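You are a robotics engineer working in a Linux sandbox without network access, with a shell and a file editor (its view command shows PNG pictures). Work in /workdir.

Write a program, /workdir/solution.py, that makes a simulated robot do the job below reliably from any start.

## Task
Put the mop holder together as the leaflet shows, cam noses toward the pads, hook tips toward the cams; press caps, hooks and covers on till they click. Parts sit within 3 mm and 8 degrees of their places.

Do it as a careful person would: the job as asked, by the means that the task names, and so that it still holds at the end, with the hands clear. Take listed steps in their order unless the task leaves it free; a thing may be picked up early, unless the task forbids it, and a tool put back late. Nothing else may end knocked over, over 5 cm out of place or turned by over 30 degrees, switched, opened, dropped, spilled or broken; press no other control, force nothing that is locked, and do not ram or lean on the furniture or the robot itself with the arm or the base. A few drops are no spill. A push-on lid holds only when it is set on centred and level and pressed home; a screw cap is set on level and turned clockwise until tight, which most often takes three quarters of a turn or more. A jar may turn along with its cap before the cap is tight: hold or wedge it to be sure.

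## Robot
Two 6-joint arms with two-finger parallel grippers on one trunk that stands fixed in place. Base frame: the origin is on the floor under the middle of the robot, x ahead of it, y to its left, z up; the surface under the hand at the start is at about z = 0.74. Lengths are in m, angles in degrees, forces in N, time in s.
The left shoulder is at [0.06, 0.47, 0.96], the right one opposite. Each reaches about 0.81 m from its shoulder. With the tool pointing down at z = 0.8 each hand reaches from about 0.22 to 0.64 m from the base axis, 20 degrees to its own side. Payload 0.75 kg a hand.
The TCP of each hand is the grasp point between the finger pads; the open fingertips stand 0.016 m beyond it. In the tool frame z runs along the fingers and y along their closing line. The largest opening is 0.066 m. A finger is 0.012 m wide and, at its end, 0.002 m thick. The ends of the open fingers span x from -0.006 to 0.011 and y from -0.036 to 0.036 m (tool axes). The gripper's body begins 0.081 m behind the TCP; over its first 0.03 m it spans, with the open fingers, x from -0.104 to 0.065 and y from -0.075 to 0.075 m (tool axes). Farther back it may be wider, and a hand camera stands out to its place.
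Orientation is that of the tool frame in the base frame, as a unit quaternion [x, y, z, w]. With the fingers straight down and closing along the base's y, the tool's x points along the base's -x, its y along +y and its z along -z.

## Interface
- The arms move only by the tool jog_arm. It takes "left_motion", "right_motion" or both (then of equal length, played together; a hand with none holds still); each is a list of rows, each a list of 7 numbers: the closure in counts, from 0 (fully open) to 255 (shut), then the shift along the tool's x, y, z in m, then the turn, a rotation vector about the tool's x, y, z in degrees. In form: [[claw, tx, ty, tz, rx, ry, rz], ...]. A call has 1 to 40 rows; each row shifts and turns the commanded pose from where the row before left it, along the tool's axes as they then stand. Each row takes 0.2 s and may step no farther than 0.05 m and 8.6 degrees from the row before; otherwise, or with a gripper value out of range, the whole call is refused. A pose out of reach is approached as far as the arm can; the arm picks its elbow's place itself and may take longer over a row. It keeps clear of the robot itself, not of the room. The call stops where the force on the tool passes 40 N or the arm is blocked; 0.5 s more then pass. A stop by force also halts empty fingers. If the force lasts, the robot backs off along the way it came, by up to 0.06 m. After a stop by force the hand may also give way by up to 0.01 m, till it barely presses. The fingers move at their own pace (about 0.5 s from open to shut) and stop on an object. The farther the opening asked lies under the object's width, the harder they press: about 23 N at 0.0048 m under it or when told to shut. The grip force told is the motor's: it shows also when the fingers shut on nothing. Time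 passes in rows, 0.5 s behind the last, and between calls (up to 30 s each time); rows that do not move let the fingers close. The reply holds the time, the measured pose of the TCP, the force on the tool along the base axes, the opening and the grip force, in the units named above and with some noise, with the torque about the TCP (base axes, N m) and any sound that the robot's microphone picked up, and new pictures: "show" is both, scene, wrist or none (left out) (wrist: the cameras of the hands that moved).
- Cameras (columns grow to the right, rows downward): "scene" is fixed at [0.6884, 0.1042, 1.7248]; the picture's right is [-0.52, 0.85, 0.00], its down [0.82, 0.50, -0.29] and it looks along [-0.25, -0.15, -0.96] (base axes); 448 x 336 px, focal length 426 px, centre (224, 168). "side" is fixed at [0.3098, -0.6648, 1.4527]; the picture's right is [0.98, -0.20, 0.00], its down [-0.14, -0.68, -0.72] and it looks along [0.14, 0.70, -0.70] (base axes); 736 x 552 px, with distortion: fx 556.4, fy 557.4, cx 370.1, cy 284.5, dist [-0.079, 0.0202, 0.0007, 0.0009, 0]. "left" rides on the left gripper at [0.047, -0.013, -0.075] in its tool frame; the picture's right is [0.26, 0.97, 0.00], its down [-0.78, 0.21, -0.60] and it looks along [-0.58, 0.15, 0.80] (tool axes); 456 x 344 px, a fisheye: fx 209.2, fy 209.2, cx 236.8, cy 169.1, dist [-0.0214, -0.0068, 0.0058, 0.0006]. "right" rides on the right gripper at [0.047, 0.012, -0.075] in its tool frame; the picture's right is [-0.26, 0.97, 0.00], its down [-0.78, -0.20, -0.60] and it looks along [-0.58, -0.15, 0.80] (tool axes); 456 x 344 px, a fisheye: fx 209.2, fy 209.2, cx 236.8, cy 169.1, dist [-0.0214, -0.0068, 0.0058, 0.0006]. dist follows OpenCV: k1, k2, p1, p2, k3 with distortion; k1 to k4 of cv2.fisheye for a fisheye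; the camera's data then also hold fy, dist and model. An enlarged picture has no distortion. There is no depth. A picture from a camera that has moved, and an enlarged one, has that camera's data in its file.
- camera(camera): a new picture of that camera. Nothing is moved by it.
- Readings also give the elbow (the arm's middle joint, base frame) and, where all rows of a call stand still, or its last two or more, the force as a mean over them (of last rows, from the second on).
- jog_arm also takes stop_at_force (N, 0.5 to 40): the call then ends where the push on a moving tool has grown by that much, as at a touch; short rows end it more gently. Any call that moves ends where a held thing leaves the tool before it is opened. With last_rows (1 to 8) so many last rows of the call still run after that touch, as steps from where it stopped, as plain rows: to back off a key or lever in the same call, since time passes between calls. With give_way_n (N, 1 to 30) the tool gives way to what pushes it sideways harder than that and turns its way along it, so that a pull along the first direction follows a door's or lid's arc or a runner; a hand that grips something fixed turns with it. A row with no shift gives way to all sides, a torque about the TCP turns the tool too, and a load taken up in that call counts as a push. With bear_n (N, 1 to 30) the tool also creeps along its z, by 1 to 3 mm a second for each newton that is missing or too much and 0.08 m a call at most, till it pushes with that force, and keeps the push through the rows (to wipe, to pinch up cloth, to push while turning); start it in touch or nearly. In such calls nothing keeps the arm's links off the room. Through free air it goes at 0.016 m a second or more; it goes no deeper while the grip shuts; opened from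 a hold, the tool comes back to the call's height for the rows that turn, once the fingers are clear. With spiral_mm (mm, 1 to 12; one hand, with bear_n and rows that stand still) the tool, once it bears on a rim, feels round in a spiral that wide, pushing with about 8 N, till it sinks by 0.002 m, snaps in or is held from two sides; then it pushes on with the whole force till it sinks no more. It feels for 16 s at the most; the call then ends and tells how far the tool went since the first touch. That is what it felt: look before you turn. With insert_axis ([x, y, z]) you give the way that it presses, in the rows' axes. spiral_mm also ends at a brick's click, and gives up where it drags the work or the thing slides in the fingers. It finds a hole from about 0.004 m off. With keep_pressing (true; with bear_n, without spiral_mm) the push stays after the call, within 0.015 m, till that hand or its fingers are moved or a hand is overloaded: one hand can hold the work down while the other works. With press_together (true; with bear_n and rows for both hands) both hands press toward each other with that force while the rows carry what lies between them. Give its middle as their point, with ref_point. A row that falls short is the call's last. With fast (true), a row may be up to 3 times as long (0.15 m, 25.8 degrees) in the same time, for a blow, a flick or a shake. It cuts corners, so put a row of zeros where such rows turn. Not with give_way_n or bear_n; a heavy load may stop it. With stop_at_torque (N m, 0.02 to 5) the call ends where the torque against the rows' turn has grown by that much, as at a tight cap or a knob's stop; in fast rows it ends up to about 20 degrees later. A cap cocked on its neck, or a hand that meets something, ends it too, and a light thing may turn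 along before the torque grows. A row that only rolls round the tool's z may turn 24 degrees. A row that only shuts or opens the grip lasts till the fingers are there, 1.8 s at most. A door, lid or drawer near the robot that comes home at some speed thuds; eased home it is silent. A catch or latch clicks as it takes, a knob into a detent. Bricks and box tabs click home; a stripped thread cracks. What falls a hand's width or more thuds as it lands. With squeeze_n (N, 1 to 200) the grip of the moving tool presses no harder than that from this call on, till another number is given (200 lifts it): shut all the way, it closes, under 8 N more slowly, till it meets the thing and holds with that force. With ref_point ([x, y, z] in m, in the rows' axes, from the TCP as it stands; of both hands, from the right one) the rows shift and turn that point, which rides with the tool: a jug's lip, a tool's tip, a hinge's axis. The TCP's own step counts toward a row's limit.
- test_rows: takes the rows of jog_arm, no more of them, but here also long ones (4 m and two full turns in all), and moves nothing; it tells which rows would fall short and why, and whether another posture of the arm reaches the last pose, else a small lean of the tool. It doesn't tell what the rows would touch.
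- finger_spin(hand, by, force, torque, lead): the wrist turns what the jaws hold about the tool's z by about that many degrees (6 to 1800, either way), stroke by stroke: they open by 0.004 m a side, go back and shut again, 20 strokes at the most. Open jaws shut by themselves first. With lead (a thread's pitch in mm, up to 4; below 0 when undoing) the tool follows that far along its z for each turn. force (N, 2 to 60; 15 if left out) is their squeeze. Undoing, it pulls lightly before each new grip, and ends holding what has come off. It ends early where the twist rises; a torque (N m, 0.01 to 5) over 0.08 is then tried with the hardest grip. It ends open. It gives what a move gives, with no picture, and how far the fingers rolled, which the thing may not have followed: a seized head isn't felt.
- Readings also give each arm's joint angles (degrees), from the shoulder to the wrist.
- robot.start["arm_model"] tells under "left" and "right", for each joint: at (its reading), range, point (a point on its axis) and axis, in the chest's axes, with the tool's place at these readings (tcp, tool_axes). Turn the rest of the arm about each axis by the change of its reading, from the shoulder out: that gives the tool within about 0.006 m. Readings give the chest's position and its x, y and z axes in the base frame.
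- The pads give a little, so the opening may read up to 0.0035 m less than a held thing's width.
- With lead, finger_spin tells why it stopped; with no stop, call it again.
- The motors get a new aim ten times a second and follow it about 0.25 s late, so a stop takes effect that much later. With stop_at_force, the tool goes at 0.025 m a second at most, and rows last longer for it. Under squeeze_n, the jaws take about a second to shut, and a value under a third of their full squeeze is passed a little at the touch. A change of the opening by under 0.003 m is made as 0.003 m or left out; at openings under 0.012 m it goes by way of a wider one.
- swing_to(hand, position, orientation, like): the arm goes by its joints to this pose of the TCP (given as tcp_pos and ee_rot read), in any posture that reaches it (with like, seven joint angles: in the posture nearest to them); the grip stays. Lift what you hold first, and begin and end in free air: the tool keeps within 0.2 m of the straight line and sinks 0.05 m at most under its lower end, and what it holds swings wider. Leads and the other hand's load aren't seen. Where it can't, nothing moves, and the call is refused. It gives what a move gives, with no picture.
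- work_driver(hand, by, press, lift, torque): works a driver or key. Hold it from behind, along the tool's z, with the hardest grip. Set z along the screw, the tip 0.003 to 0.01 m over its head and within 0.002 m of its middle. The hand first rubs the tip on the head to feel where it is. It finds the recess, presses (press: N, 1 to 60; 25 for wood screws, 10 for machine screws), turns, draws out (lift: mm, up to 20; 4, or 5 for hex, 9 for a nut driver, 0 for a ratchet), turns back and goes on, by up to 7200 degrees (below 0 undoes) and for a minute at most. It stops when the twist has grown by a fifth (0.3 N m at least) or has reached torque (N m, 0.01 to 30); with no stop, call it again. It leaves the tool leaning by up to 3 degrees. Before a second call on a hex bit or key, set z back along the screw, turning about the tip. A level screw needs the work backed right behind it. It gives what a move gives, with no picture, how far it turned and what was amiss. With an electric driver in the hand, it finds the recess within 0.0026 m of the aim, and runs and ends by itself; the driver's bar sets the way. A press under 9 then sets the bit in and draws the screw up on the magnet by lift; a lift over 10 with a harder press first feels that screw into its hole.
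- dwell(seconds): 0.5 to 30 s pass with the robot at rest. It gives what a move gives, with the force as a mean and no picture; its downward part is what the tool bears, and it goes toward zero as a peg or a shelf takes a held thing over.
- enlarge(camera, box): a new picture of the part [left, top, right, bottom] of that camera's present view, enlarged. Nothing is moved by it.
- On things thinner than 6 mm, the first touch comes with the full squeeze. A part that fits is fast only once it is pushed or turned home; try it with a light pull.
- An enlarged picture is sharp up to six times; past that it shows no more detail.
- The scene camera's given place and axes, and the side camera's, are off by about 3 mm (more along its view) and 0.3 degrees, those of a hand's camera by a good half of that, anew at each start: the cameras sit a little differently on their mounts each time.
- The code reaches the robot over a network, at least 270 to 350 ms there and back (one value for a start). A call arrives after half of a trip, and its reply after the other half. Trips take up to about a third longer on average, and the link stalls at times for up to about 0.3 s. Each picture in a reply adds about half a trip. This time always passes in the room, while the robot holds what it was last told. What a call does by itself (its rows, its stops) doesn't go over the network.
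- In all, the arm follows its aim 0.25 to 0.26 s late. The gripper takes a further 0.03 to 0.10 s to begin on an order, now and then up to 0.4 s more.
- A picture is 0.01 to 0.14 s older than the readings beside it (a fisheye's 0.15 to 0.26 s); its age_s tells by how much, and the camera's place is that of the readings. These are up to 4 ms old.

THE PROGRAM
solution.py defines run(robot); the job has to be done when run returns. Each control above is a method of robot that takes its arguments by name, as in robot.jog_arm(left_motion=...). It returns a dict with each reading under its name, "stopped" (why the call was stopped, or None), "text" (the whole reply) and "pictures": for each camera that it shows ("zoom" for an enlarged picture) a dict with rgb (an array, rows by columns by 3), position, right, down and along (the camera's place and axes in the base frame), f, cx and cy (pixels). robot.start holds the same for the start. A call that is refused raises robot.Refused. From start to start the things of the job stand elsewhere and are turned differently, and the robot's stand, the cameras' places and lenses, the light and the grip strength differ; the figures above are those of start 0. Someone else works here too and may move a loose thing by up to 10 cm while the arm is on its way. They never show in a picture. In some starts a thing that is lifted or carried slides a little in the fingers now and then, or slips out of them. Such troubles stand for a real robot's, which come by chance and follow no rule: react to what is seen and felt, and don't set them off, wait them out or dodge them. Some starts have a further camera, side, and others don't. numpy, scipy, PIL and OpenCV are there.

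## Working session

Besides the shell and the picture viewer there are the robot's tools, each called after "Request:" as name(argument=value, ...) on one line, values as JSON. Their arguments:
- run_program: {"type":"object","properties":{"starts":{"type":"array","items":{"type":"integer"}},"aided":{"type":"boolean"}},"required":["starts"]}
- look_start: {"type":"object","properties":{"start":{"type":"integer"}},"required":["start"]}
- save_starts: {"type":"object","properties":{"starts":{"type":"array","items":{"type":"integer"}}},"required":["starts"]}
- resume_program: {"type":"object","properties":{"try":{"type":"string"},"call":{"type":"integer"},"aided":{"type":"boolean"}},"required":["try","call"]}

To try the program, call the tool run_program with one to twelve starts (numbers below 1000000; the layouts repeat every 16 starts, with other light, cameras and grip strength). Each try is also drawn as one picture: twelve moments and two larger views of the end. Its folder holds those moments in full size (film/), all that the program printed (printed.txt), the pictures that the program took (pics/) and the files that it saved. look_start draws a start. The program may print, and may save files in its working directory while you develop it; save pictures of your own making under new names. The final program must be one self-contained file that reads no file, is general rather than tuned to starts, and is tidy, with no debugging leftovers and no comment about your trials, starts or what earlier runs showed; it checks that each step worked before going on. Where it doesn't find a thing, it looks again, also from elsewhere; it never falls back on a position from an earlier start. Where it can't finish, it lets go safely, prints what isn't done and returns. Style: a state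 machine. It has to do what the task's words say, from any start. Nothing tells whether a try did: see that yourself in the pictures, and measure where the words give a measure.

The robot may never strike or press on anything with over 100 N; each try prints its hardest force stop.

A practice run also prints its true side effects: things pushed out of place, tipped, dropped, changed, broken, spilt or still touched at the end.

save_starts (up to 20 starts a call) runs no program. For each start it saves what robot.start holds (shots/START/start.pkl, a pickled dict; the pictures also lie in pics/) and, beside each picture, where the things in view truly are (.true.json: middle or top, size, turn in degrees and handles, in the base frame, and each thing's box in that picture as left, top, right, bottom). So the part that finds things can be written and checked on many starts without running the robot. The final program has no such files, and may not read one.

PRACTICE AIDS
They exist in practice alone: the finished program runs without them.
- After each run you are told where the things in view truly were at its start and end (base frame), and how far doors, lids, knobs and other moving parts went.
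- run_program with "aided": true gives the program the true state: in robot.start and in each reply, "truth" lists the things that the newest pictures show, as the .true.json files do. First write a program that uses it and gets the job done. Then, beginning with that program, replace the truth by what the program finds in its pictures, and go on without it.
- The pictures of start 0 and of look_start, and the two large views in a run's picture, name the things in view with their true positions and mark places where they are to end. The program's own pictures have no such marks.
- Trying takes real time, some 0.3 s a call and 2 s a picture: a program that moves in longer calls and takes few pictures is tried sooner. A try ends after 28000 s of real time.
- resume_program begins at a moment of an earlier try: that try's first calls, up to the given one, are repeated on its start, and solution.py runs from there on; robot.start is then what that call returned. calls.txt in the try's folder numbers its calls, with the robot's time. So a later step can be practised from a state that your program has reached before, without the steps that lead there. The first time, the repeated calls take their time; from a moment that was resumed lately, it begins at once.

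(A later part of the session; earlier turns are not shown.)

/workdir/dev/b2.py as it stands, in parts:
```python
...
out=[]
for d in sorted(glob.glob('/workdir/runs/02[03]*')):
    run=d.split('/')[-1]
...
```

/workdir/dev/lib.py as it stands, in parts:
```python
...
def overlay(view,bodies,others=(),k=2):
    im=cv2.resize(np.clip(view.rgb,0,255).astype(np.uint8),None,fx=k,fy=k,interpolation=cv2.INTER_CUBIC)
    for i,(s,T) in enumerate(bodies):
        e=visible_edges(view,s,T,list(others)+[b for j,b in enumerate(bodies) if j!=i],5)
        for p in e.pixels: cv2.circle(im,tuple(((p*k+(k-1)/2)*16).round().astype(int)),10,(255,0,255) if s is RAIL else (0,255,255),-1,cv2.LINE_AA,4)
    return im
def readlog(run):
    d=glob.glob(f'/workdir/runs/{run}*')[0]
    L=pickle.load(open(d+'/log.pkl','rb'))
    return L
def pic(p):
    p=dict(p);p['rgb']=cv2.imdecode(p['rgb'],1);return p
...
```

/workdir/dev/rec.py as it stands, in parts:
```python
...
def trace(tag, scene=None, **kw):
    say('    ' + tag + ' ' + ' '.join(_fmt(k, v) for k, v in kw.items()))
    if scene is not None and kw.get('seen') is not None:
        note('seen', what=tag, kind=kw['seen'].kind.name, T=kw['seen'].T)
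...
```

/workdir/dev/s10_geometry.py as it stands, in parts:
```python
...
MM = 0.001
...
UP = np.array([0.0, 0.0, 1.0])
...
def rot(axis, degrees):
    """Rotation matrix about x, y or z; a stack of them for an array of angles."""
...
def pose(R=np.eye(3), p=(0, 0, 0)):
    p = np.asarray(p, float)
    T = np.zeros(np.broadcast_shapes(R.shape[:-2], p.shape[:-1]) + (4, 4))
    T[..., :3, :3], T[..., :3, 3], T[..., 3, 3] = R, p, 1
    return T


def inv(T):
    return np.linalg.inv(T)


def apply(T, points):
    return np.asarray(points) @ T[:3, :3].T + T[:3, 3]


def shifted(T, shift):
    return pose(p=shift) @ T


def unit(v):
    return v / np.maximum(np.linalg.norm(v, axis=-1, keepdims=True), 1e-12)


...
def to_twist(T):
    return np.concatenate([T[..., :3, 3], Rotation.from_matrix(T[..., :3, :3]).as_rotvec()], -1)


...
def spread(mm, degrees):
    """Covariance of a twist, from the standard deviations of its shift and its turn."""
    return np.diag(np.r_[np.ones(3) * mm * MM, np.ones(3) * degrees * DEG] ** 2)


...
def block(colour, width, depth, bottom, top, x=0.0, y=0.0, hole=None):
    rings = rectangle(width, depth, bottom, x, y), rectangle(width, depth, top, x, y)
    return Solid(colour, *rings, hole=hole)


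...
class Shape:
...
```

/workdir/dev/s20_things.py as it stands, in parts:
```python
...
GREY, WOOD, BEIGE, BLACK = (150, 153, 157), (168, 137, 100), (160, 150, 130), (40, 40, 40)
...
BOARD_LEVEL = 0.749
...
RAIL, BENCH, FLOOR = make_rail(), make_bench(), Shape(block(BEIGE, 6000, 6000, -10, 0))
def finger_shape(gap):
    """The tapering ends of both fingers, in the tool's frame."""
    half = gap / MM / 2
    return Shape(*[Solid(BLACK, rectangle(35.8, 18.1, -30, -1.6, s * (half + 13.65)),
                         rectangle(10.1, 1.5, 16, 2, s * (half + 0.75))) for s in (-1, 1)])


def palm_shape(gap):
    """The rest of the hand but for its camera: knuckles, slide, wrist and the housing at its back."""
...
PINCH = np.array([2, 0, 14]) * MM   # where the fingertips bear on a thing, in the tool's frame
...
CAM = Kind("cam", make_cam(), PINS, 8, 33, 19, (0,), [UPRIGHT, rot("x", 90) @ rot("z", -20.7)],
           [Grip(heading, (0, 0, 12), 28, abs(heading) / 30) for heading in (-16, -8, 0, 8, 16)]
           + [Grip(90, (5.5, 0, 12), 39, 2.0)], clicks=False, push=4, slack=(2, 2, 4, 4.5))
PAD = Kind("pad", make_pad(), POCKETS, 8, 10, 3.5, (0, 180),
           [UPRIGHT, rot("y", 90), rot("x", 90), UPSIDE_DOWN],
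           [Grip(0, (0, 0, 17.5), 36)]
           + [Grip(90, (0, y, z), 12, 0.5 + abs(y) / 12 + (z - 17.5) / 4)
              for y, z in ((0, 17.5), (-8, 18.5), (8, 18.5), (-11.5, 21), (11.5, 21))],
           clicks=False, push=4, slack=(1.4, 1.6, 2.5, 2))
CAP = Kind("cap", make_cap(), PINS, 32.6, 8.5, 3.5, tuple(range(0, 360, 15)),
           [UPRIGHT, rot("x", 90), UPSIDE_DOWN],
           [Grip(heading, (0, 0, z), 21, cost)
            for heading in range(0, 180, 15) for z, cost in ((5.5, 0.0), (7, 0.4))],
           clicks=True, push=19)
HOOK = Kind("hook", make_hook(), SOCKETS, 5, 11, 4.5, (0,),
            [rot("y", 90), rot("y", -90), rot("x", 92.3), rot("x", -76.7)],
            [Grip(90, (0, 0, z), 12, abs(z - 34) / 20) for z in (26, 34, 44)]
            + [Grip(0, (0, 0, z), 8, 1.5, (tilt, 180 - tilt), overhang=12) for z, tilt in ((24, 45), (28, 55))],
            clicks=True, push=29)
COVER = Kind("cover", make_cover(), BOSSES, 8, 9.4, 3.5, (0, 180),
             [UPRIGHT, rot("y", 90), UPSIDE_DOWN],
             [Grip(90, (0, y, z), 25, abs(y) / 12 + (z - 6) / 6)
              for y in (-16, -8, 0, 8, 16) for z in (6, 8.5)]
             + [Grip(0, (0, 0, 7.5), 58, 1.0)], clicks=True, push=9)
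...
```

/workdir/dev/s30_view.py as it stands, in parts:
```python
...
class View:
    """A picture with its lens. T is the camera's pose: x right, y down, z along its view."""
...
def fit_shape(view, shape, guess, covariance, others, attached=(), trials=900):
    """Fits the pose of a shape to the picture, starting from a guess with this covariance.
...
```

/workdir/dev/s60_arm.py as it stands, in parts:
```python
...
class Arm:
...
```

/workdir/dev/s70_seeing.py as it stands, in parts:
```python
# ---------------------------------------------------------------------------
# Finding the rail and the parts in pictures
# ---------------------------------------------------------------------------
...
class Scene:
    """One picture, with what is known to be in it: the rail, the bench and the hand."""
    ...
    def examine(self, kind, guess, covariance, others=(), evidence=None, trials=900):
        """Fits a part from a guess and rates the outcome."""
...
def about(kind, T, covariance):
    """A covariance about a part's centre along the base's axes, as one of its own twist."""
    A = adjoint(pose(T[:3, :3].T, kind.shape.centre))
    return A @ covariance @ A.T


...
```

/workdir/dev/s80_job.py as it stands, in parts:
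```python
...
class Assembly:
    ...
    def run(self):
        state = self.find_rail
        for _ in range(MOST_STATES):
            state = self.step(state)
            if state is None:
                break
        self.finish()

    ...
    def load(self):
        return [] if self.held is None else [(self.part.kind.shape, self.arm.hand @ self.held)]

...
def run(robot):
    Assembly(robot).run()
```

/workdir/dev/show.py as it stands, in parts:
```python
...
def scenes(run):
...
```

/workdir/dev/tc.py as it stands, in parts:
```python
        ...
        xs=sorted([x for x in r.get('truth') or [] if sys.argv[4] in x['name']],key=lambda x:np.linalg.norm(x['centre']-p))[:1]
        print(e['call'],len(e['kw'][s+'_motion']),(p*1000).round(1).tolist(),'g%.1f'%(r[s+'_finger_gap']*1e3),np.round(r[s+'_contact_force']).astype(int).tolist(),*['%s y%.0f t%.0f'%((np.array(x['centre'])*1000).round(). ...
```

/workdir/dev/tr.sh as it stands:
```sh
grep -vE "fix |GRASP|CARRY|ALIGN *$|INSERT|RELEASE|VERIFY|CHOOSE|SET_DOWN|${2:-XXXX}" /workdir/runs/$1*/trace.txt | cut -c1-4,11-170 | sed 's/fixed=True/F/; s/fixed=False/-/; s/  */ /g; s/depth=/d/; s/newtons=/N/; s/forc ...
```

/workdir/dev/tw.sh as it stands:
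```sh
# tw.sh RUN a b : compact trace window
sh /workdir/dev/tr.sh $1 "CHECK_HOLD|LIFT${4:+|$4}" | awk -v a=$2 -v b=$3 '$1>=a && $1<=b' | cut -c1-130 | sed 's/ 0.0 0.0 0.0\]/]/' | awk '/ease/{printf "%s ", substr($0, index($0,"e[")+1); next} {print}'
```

View /tmp/a.png

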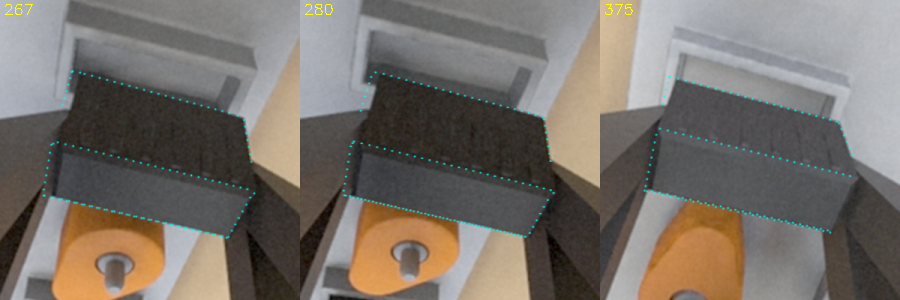

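```bash
cd /workdir/dev && sh tw.sh 023_start87 552 580 "ease|saw" | cut -c1-80; awk '$1>=552 && $1<=600 || $1>=258&&$1<=295' ../runs/023_start87/trace.txt | grep fix\  | cut -c1-70 | sed 's/  */ /g' | tr '\n' ' '; cat > m4.py <<'EOF'
from show import *
S=scenes(sys.argv[1]);ims=[]
for c in map(int,sys.argv[2:]):
    e=S[c];v=e['view'];v.rgb=255*(v.rgb/255)**0.7
    ims.append(overlay(v,[e['hb'][0],(RAIL,e['rail'])]+[(k.shape,T) for k,T,_ in e['seen'][:1]],[(BENCH,e['rail']),*e['sb']],1))
cv2.imwrite('/tmp/a.png',np.hstack(ims)[...,::-1])
EOF
python3 m4.py 023_start87 280 566
```

```text
 555 at e[-1.0 -0.1 -1.5 0.2 0.4 0.0]
 556 grip g19.4 width=21.0
 558 held o0.89 s0.73 v0.96 c[-0.5 -0.4 -1.0 -0.1 0.1 0] - chi=5.31
 562 held o0.91 s0.72 v0.94 c[-0.3 -1.0 -0.5 0.9 -0.4 0] F chi=4.51
 566 held o0.87 s0.73 v0.98 c[-0.2 -1.2 -0.4 0.9 -0.6 0] F chi=3.42
 573 in e[0.2 2.8 6.6 1.2 0.3 0.1]
 573 MISS 
 576 held o0.91 s0.65 v0.94 c[-0.4 -0.8 -0.6 0.6 -0.1 0] F chi=5.43
 580 held o0.88 s0.75 v0.97 c[-0.4 -1.0 -0.5 1.0 -0.3 0] F chi=5.11
 260 392s fix cha=[0.0 0.0 0.1 -0.0 -0.0 0.0]  263 397s fix cha=[-0.2 -0.1 -0.1 -0.1 0.0 -0.0]  267 401s fix cha=[0.0 -0.2 -0.1 -0.1 0.1 0.0]  277 412s fix cha=[-0.0 0.0 0.1 0.0 -0.0 -0.0]  280 415s fix cha=[-0.1 -0.1 -0.0 -0.0 0.0 0.0]  290 426s fix cha=[0.0 -0.1 0.0 0.0 0.0 0.0]  294 430s fix cha=[0.1 0.0 0.0 0.0 -0.0 0.0]  562 844s fix cha=[0.1 0.9 -0.6 0.0 -0.2 0.1]  566 848s fix cha=[0.4 -0.6 -0.3 -0.1 -0.1 0.0]  576 859s fix cha=[0.2 -0.1 0.1 0.0 -0.0 0.0]  580 864s fix cha=[-0.1 0.0 0.0 0.0 0.0 0.0]  590 874s fix cha=[-0.0 -0.0 0.0 0.0 0.0 0.0]  594 878s fix cha=[-0.0 0.0 0.0 0.0 0.0 0.0] 
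```

View /tmp/a.png

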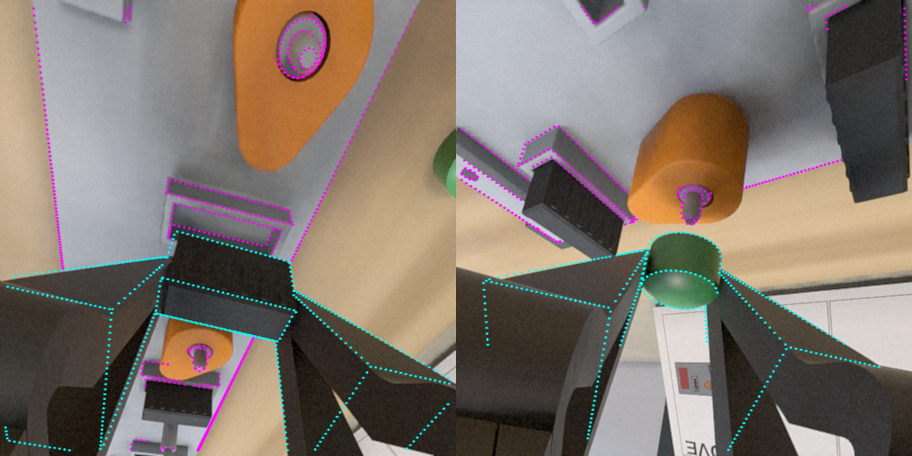

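```bash
cd /workdir/dev && export OMP_NUM_THREADS=1 OPENBLAS_NUM_THREADS=1; cat > m5.py <<'EOF'
from show import *
from multiprocessing import Pool
backdrop = (Shape(block(WOOD, 4000, 4000, -10, 0)), pose(p=BOARD_LEVEL * UP))
def one(d):
    cv2.setNumThreads(1);run=d.split('/')[-1];S=scenes(run);L=readlog(run);o=run[2:].replace('_start','-')
    for side in('left','right'):
        st=dict(L[0]['r']);st['pictures']={c:pic(p) for c,p in st['pictures'].items()}
        m0=Arm(type('R',(),dict(start=st)),side).mount
        E=[e for e in S.values() if e['side']==side and e['held'] is not None and e['kind'] in('cam','cap')][::3][:6];R=[]
        if not E: continue
        for e in E:
            f=fit_shape(e['view'],e['hb'][0][0],e['hand'],spread(1.5,.1),[backdrop,e['hb'][1],(e['K'].shape,e['hand']@e['held'])]);R.append([*(to_twist(inv(e['hand'])@f.T)*U)[:3],f.support])
        o+=' | %s %s'%(np.round((to_twist(m0@inv(E[0]['mount']))*U)[:3],1),np.median(R,0).round(1))
    return o
for o in Pool(2).map(one,sorted(glob.glob('/workdir/runs/02[03]*'))): print(' '.join(o.split()))
EOF
python3 m5.py
```

```text
0-41 | [ 2.7 0.4 -2.2] [ 0.1 -0. -0.4 0.6]
0-42 | [ 2.8 -1. -2.7] [ 0.2 -0. -0.6 0.6] | [0.5 2.1 0.2] [-0. 0. -0.1 0.6]
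0-51 | [-0.6 -0.1 1.5] [ 0. 0. -0.2 0.6]
0-53 | [ 0.5 -1.1 -0.8] [ 0.4 -0.1 -1. 0.6] | [ 1.5 2. -0.5] [ 0.1 0. -0.4 0.5]
0-54 | [ 1.9 -1. -3.7] [-0. 0. -0.1 0.6]
0-55 | [ 2. -1.3 -1.6] [-0. -0. -0. 0.5]
0-57 | [ 1.6 -1.6 -0.7] [ 0.1 0. -0.1 0.6]
0-58 | [ 3.4 1.4 -3.2] [ 1.6 -1.1 -4.5 0.7] | [1.7 1.7 0.8] [ 0.3 0.1 -0.7 0.5]
0-59 | [-0.6 1.1 -0.8] [ 0.8 -0.3 -2.2 0.5] | [-2. 0.8 1.7] [ 0.4 0.1 -0.9 0.6]
0-61 | [ 4.3 -1.2 -2. ] [-0. 0. 0. 0.6]
0-62 | [ 2.4 0.4 -2.3] [ 0.6 -0.2 -1.5 0.7] | [1.3 1.8 1.9] [ 0.5 0.2 -1.3 0.7]
0-63 | [-2.5 0.3 3.4] [ 0.1 0. -0.3 0.6] | [ 1.4 2.9 -0.8] [ 0.2 0. -0.5 0.6]
3-104 | [ 0. 0. -0.] [ 1.3 -1.4 -2.7 0.4] | [ 3.1 2.6 -0.7] [ 0.2 0.1 -0.5 0.6]
3-107 | [2.3 0.6 0.5] [-0. -0. -0. 0.6] | [0.4 0.7 1.2] [ 1. 0.6 -2.6 0.5]
3-120 | [-0.1 0. -1.8] [ 0.1 -0. -0.3 0.4] | [-0. 2.4 0.5] [-0. -0. 0. 0.6]
3-124 | [ 0.7 -0.2 -1. ] [-0. 0. -0. 0.5] | [ 3.7 3.2 -0.8] [ 0. -0. -0. 0.7]
3-80 | [ 3.6 1.1 -4.1] [ 0.4 -0.1 -1.1 0.6] | [1.8 4.3 0. ] [ 0.4 0.1 -1.1 0.6]
3-81 | [ 0.7 -1.6 1.2] [ 0.3 -0. -0.8 0.6] | [ 2.5 2.9 -0.5] [ 0.2 0. -0.6 0.6]
3-82 | [ 3.5 -0.2 -2.6] [ 0.2 -0. -0.4 0.6] | [0.3 1.8 1.6] [ 0.3 0.1 -0.8 0.5]
3-84 | [ 0.8 -0.4 -0.2] [-0. 0. -0.1 0.5] | [1.9 2.1 0.3] [ 0.2 0.1 -0.5 0.6]
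3-87 | [ 2.5 -0.8 -1.8] [ 0.2 -0. -0.6 0.6] | [-0.2 0.4 0.8] [ 0.2 0.1 -0.7 0.5]
3-88 | [ 0.1 -0. 1.6] [ 0.1 -0. -0.4 0.4] | [0. 1.5 0.4] [ 0. -0. -0. 0.6]
3-91 | [ 3.5 0.5 -2.9] [ 0.2 -0. -0.4 0.6] | [ 2.4 1.1 -1.8] [ 0.2 0. -0.5 0.6]
3-92 | [-2.5 0.7 3.3] [-0.4 0.1 0.7 0.5] | [0.4 1.7 1.7] [-0.1 -0. 0.1 0.6]
```

```bash
cd /workdir/dev && export OMP_NUM_THREADS=1 OPENBLAS_NUM_THREADS=1; cat > m6.py <<'EOF'
from show import *
from multiprocessing import Pool
def one(d):
    cv2.setNumThreads(1);run=d.split('/')[-1];S=scenes(run);L=readlog(run);o=run[2:].replace('_start','-');out=[]
    st=dict(L[0]['r']);st['pictures']={c:pic(p) for c,p in st['pictures'].items()}
    for side in('left','right'):
        o+=' |';ys=[];m0=Arm(type('R',(),dict(start=st)),side).mount
        for k in(CAM,CAP,HOOK,COVER,PAD):
            E=[e for e in S.values() if e['side']==side and e['seen'] and e['seen'][0][2]=='held' and e['K'] is k][::2][:4];R=[]
            for e in E:
                sc=Scene(e['view'],e['rail'],e['rail'],e['hb'],True);T=e['seen'][0][1];s=sc.examine(k,T,about(k,T,spread(1.5,1.5)),e['sb'])
                p={CAM:(0,0,12),HOOK:(0,0,34)}.get(k);R.append(apply(inv(e['hand'])@s.T,k.shape.centre if p is None else np.array(p)*MM)[1]*1e3)
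            if R: o+=' %s %.1f'%(k.name[:3],np.median(R));ys+=R*(k is not PAD)
        c=next(e for e in L if e['tag']=='call' and e['name']=='enlarge' and e['kw']['camera']==side);j=[e for e in L if e['tag']=='call' and e['call']==c['call']-1][0]
        e=next(e for e in S.values() if e['side']==side)
        out.append(dict(run=run,side=side,pic=c['r']['pictures']['zoom'],gap=j['r'][side+'_finger_gap'],m0=m0,m=e['mount'],y=np.median(ys) if ys else np.nan,white=[e for e in S.values() if e['side']==side][-1]['white']))
    return o,out
R=Pool(2).map(one,sorted(glob.glob('/workdir/runs/02[013]*')))
for o,_ in R: print(o)
pickle.dump(sum((x for _,x in R),[]),open('/tmp/mounts.pkl','wb'))
EOF
python3 m6.py
```

```text
0-41 | cam 0.4 cap 0.1 hoo 0.0 cov -0.1 pad 0.7 | hoo -0.2 cov 0.3 pad -0.2
0-42 | cam 0.1 cap -0.1 hoo 0.1 cov -0.1 pad -0.6 | cam -0.2 cap 0.0 hoo -0.1 cov -0.1 pad 0.2
0-51 | cam 0.2 cap -0.0 hoo -0.2 cov -0.1 pad 0.0 | hoo 1.2 cov 0.2 pad -1.1
0-53 | cam 0.2 cap -0.2 cov -0.3 pad 1.2 | cam -0.3 cap 0.0 hoo -0.2 cov 0.1 pad -0.5
0-54 | cam 0.1 cap -0.1 hoo -0.1 cov -0.3 pad 0.7 | hoo -0.0 cov 0.2 pad 0.3
0-55 | cam -0.0 cap -0.1 hoo -0.2 cov -0.2 pad 0.7 | hoo -0.0 cov 0.2 pad -0.6
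0-57 | cam 0.1 cap -0.2 hoo -0.3 cov -0.3 pad -0.5 | hoo -0.0 cov 0.3 pad -0.6
0-58 | cam 0.2 cap -0.1 hoo 1.2 cov -0.2 pad 0.3 | cam -0.2 cap 0.1 hoo 0.0 cov 0.3 pad 0.4
0-59 | cam -0.1 cap -0.1 cov -0.2 | cam -0.2 cap 0.1 hoo -0.0 cov 0.3 pad -0.2
0-61 | cam 0.2 cap -0.0 hoo -0.1 cov -0.1 pad 0.3 | hoo -0.1 cov 0.2 pad -0.6
0-62 | cam 0.1 cap -0.3 cov -0.4 | cam -0.2 cap 0.1 hoo 0.0 cov 0.1 pad -0.9
0-63 | cam 0.1 cap -0.0 hoo 0.0 cov -0.7 pad 0.6 | cam -0.3 cap 0.1 hoo 0.7 cov 0.3 pad -0.4
1-64 | cam 0.2 cap 0.2 pad 0.2 | cam -0.2 pad -0.5
1-66 | cam 0.2 cap -0.0 hoo 0.0 cov -0.1 pad 0.1 | cam -0.2 cap 0.1 hoo -0.1 cov 0.1 pad -0.3
1-67 | cam 0.2 hoo -0.3 pad -0.1 | pad -1.2
1-70 | cam 0.2 cap -0.1 hoo -0.3 cov -0.2 pad 0.5 | cam -0.3 hoo 0.1 cov 0.2 pad -0.9
1-73 | cam 0.2 cap -0.1 hoo -0.3 cov -0.2 pad 0.6 | cam -0.1 hoo 0.0 cov 0.4 pad 0.3
1-76 | cam 0.3 | cam -0.1
3-104 | cam 0.0 | cam -0.2 pad 0.1
3-107 | cam -0.1 cap -0.0 cov -0.1 | cam -0.4 cap 0.1 hoo -0.1 cov 0.2 pad -0.6
3-120 | cam -0.1 cap -0.2 cov -0.4 | cam -0.3 cap 0.1 hoo -0.1 cov 0.2 pad 0.2
3-124 | cam 0.2 cap -0.1 cov -0.2 | cam -0.3 cap 0.0 hoo -0.2 cov -0.0 pad -0.8
3-80 | cam 0.2 cap -0.0 cov -0.1 pad 0.1 | cam -0.2 cap 0.1 hoo 0.0 cov 0.1 pad -0.2
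3-81 | cam 0.1 cap -0.2 cov -0.2 | cam -0.3 cap 0.0 hoo -0.1 cov 0.2 pad -0.7
3-82 | cam 0.1 cap -0.1 hoo 0.1 cov -0.2 pad -0.1 | cam -0.2 cap 0.3 hoo 0.0 cov 0.3 pad 0.4
3-84 | cam 0.4 cap 0.1 hoo -0.1 cov -0.0 pad 0.0 | cam -0.0 cap 0.2 hoo -0.0 cov 0.3 pad 0.2
3-87 | cam 1.6 cap 1.3 hoo 1.3 cov 1.3 pad 1.9 | cam -5.1 cap 0.3 hoo 0.1 cov 0.3 pad -0.6
3-88 | cam 0.0 cap -0.0 cov -0.2 pad 0.2 | cam -0.4 cap -0.0 hoo -0.0 cov 0.1 pad -0.2
3-91 | cam 0.1 cap -0.2 cov -0.1 | cam -0.4 cap 0.0 hoo -0.1 cov 0.1 pad -0.6
3-92 | cam 0.4 cap 0.2 cov 0.0 | cam -0.3 cap 0.0 hoo -0.1 cov -0.1 pad -0.1
```

```bash
cd /workdir/dev && export OMP_NUM_THREADS=1 OPENBLAS_NUM_THREADS=1; cat > m7.py <<'EOF'
from show import *
D=pickle.load(open('/tmp/mounts.pkl','rb'));ims=[]
backdrop = (Shape(block(WOOD, 4000, 4000, -10, 0)), pose(rot('x',180),0.3 * UP))
for r in('87','104','80'):
    d=[d for d in D if d['run'].endswith('t'+r) and d['side']=='left'][0];v=View(pic(d['pic']));v.T=d['m'];v.rgb=255*(v.rgb/255)**0.7
    ims.append(overlay(v,[(finger_shape(d['gap']),np.eye(4))],[backdrop,(palm_shape(d['gap']),np.eye(4))],1)[170:,50:400])
cv2.imwrite('/tmp/a.png',np.hstack(ims)[...,::-1])
EOF
python3 m7.py
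```

```text
(no output)
```

View /tmp/a.png

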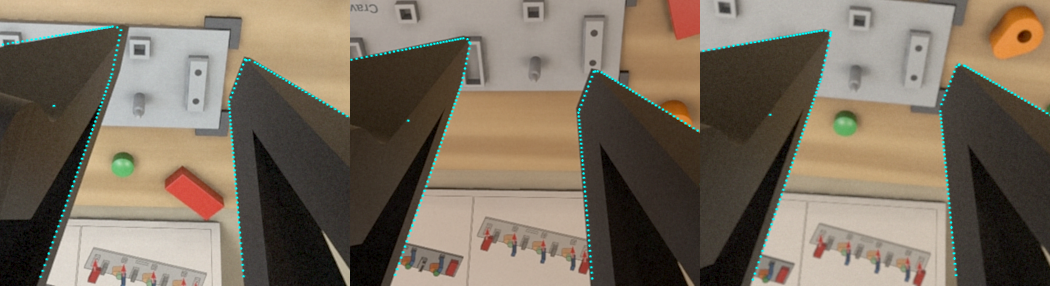

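```bash
cd /workdir/dev && export OMP_NUM_THREADS=1 OPENBLAS_NUM_THREADS=1; cat > m8.py <<'EOF'
from show import *
D=pickle.load(open('/tmp/mounts.pkl','rb'));print(sorted(round(d['gap']*1e3,1) for d in D)[::-1][:8],[d['gap'] for d in D if d['run'].endswith('87')])
L=readlog('023_start87');e=next(e for e in L if e['tag']=='call' and e['name']=='enlarge' and e['kw']['camera']=='left');print({k:v for k,v in e['r'].items() if 'gap' in k or 'clock' in k},list(e['r'])[:30])
B=Shape(block(WOOD, 4000, 4000, 300, 310));R=[]
for d in D:
    v=View(pic(d['pic']));v.T=d['m0'];f=fit_shape(v,finger_shape(min(d['gap'],0.0253)),np.eye(4),spread(1.5,.1),[(B,np.eye(4))]);m=inv(f.T)@d['m0']
    dd=(to_twist(m@inv(d['m']))*U)[:3];R.append([*dd,f.support,d['y']+dd[1],*(to_twist(inv(f.T))*U)[:3]])
R=np.array(R);print(np.nanpercentile(R,(0,5,50,95,100),axis=0))
# gap still changing after set_gap?
n=0;big=[]
for run in('023_start87','023_start88','023_start80'):
    L=[e for e in readlog(run) if e['tag']=='call' and e['name']=='jog_arm']
    for a,b in zip(L,L[1:]):
        (k,ra),=a['kw'].items();(k2,rb),=b['kw'].items();s=k.split('_')[0]
        if k==k2 and ra[-1][0]==rb[0][0] and abs(a['r'][s+'_finger_gap']-b['r'][s+'_finger_gap'])>0.001: big.append((a['call'],ra[-1][0],a['r'][s+'_finger_gap'],b['r'][s+'_finger_gap']))
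print(big)
EOF
python3 m8.py
```

```text
[25.6, 25.6, 25.6, 25.5, 25.5, 25.5, 25.5, 25.5] [0.0248, 0.0252]
{} ['stopped', 'text', '2.39 times; it has an f, cx and cy of its own', 'truth', 'pictures']
[[-0.53 -0.16 -1.6   0.73 -0.36 -4.87 -4.26 -3.31]
 [-0.4  -0.12 -0.1   0.75 -0.23 -3.64 -3.05 -1.71]
 [-0.01  0.    0.03  0.83 -0.02 -1.4  -0.87  0.45]
 [ 0.03  0.11  0.94  0.86  0.28  1.64  1.31  3.25]
 [ 0.47  0.18  1.3   0.87  1.32  2.52  1.67  4.07]]
[]
```

```bash
cd /workdir/dev && export OMP_NUM_THREADS=1 OPENBLAS_NUM_THREADS=1; cat > m9.py <<'EOF'
from show import *
D=pickle.load(open('/tmp/mounts.pkl','rb'));B=Shape(block(WOOD, 4000, 4000, 300, 310))
d=[d for d in D if d['run'].endswith('87')][0];v=View(pic(d['pic']));v.T=d['m0'];ray=unit(PINCH-d['m0'][:3,3]);ims=[]
for k in(-6,-3,0,3,6):
    f=fit_shape(v,finger_shape(d['gap']),pose(p=k*MM*ray),spread(1,.1),[(B,np.eye(4))],trials=4000);m=inv(f.T)@d['m0']
    print(k,f.T[:3,3]*1e3,f.support,d['y']+to_twist(m@inv(d['m']))[1]*1e3,np.trace(f.information[:3,:3])/1e9)
    if k in(-3,6): ims.append(overlay(v,[(finger_shape(d['gap']),f.T)],[(B,np.eye(4))],2)[360:700,220:680])
cv2.imwrite('/tmp/a.png',np.hstack(ims)[...,::-1])
EOF
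python3 m9.py
```

```text
-6 [ 2.59 -0.89 -2.21] 0.7111111111111111 1.347242118729564 4.372105209040987
-3 [ 2.53 -0.87 -1.97] 0.7047970479704797 1.3208333925825602 4.364449144252602
0 [ 2.46 -0.86 -1.79] 0.7148148148148148 1.3121570713939956 4.364066798137854
3 [0.01 0.61 5.06] 0.7602739726027398 -0.15453844117190596 4.286952757902053
6 [-0.04  0.64  5.23] 0.7568493150684932 -0.1743398152086657 4.2625854274077035
```

View /tmp/a.png

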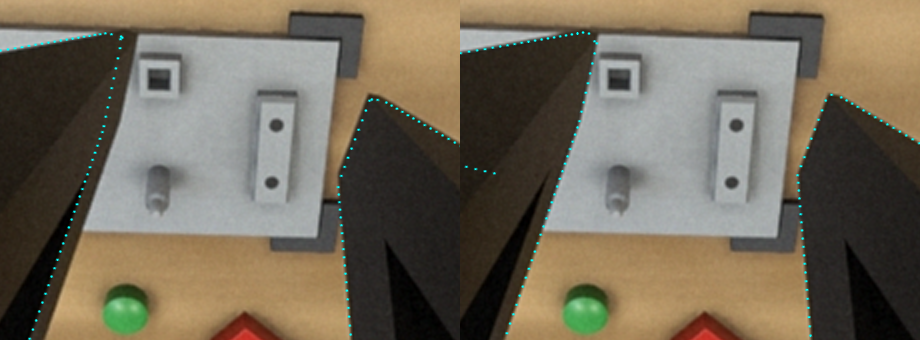

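```bash
cd /workdir/dev && export OMP_NUM_THREADS=1 OPENBLAS_NUM_THREADS=1; cat > m9.py <<'EOF'
from show import *
from multiprocessing import Pool
D=pickle.load(open('/tmp/mounts.pkl','rb'))
def one(a):
    d,col,sd,tr,seed=a;cv2.setNumThreads(1);B=Shape(block(col, 4000, 4000, 300, 310));m0=shifted(d['m0'],np.random.default_rng(seed).normal(size=3)*1.2*MM*(seed>0))
    v=View(pic(d['pic']));v.T=m0;f=fit_shape(v,finger_shape(d['gap']),np.eye(4),spread(sd,.1),[(B,np.eye(4))],trials=tr);m=inv(f.T)@m0
    dd=(to_twist(m@inv(d['m']))*U)[:3];return [*dd,f.support,d['y']+dd[1]]
for col,sd,tr in((WOOD,2.5,6000),(BEIGE,2.5,6000),(BEIGE,3,10000)):
  for seed in(0,1):
    R=np.array(Pool(2).map(one,[(d,col,sd,tr,seed*(i+1)) for i,d in enumerate(D)]));print(col,sd,tr,seed,np.nanpercentile(R[:,3],(0,5,50)),np.nanpercentile(R[:,4],(0,5,95,100)),np.nanpercentile(R[:,2],(0,3,97,100)))
EOF
python3 m9.py
```

```text
(168, 137, 100) 2.5 6000 0 [0.69 0.75 0.83] [-0.25 -0.2   0.78  1.58] [-2.08 -0.11  1.7   7.26]
(168, 137, 100) 2.5 6000 1 [0.68 0.75 0.83] [-0.25 -0.2   0.78  1.58] [-2.11 -0.12  1.7   7.26]
(160, 150, 130) 2.5 6000 0 [0.67 0.76 0.84] [-0.24 -0.2   0.28  1.33] [-2.09 -0.18  0.12  0.31]
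(160, 150, 130) 2.5 6000 1 [0.68 0.77 0.84] [-0.25 -0.2   0.29  1.34] [-2.12 -0.18  0.12  0.34]
(160, 150, 130) 3 10000 0 [0.57 0.75 0.84] [-0.24 -0.2   0.34  1.45] [-2.11 -0.2   0.17  7.63]
(160, 150, 130) 3 10000 1 [0.68 0.76 0.84] [-0.24 -0.2   0.29  1.34] [-2.13 -0.19  0.13  0.33]
```

```bash
cd /workdir/dev && export OMP_NUM_THREADS=1 OPENBLAS_NUM_THREADS=1; cat > m9.py <<'EOF'
from show import *
from multiprocessing import Pool
D=pickle.load(open('/tmp/mounts.pkl','rb'))
def one(a):
    d,lo,sd,tr,seed=a;cv2.setNumThreads(1);B=Shape(block(GREY, 4000, 4000, 300, 310));m0=shifted(d['m0'],np.random.default_rng(seed).normal(size=3)*1.2*MM*(seed>0))
    v=View(pic(d['pic']));g=v.smooth.mean(-1);v.smooth=np.dstack([np.maximum(g,lo*np.percentile(g,75))]*3).astype(np.float32)
    v.T=m0;f=fit_shape(v,finger_shape(d['gap']),np.eye(4),spread(sd,.1),[(B,np.eye(4))],trials=tr);m=inv(f.T)@m0
    dd=(to_twist(m@inv(d['m']))*U)[:3];return [*dd,f.support,d['y']+dd[1]]
for col,sd,tr in((0,2.5,6000),(0.3,2.5,6000)):
  for seed in(0,1):
    R=np.array(Pool(2).map(one,[(d,col,sd,tr,seed*(i+1)) for i,d in enumerate(D)]));print(col,sd,tr,seed,np.nanpercentile(R[:,3],(0,5,50)),np.nanpercentile(R[:,4],(0,5,95,100)),np.nanpercentile(R[:,2],(0,3,50,97,100)),[(d['run'][-3:],d['side'],r.round(1)) for d,r in zip(D,R) if abs(r[4])>.5 or abs(r[2])>1.5])
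EOF
python3 m9.py
```

```text
0 2.5 6000 0 [0.76 0.82 0.85] [-0.24 -0.2   0.22  0.72] [-7.   -0.65 -0.03  0.07  0.13] [('t51', 'right', array([ 0. ,  0. , -0.1,  0.8,  0.7])), ('104', 'left', array([ 0.7,  0.1, -2.1,  0.8,  0.1])), ('t87', 'left', array([ 2.5, -1.5, -7. ,  0.8, -0.2]))]
0 2.5 6000 1 [0.77 0.82 0.85] [-0.24 -0.2   0.22  0.72] [-7.   -0.65 -0.03  0.07  0.13] [('t51', 'right', array([ 0. ,  0. , -0.1,  0.8,  0.7])), ('104', 'left', array([ 0.7,  0.1, -2.1,  0.8,  0.1])), ('t87', 'left', array([ 2.5, -1.5, -7. ,  0.8, -0.2]))]
0.3 2.5 6000 0 [0.75 0.82 0.84] [-0.24 -0.2   0.22  0.72] [-7.05 -0.75 -0.1  -0.    0.02] [('t51', 'right', array([ 0. ,  0. , -0.2,  0.8,  0.7])), ('104', 'left', array([ 0.7,  0.1, -2.2,  0.8,  0.1])), ('t87', 'left', array([ 2.5, -1.5, -7.1,  0.8, -0.2]))]
0.3 2.5 6000 1 [0.76 0.82 0.84] [-0.24 -0.2   0.22  0.72] [-7.04 -0.75 -0.1  -0.    0.01] [('t51', 'right', array([ 0.1,  0. , -0.2,  0.8,  0.7])), ('104', 'left', array([ 0.7,  0.1, -2.2,  0.8,  0.1])), ('t87', 'left', array([ 2.5, -1.5, -7. ,  0.8, -0.2]))]
```

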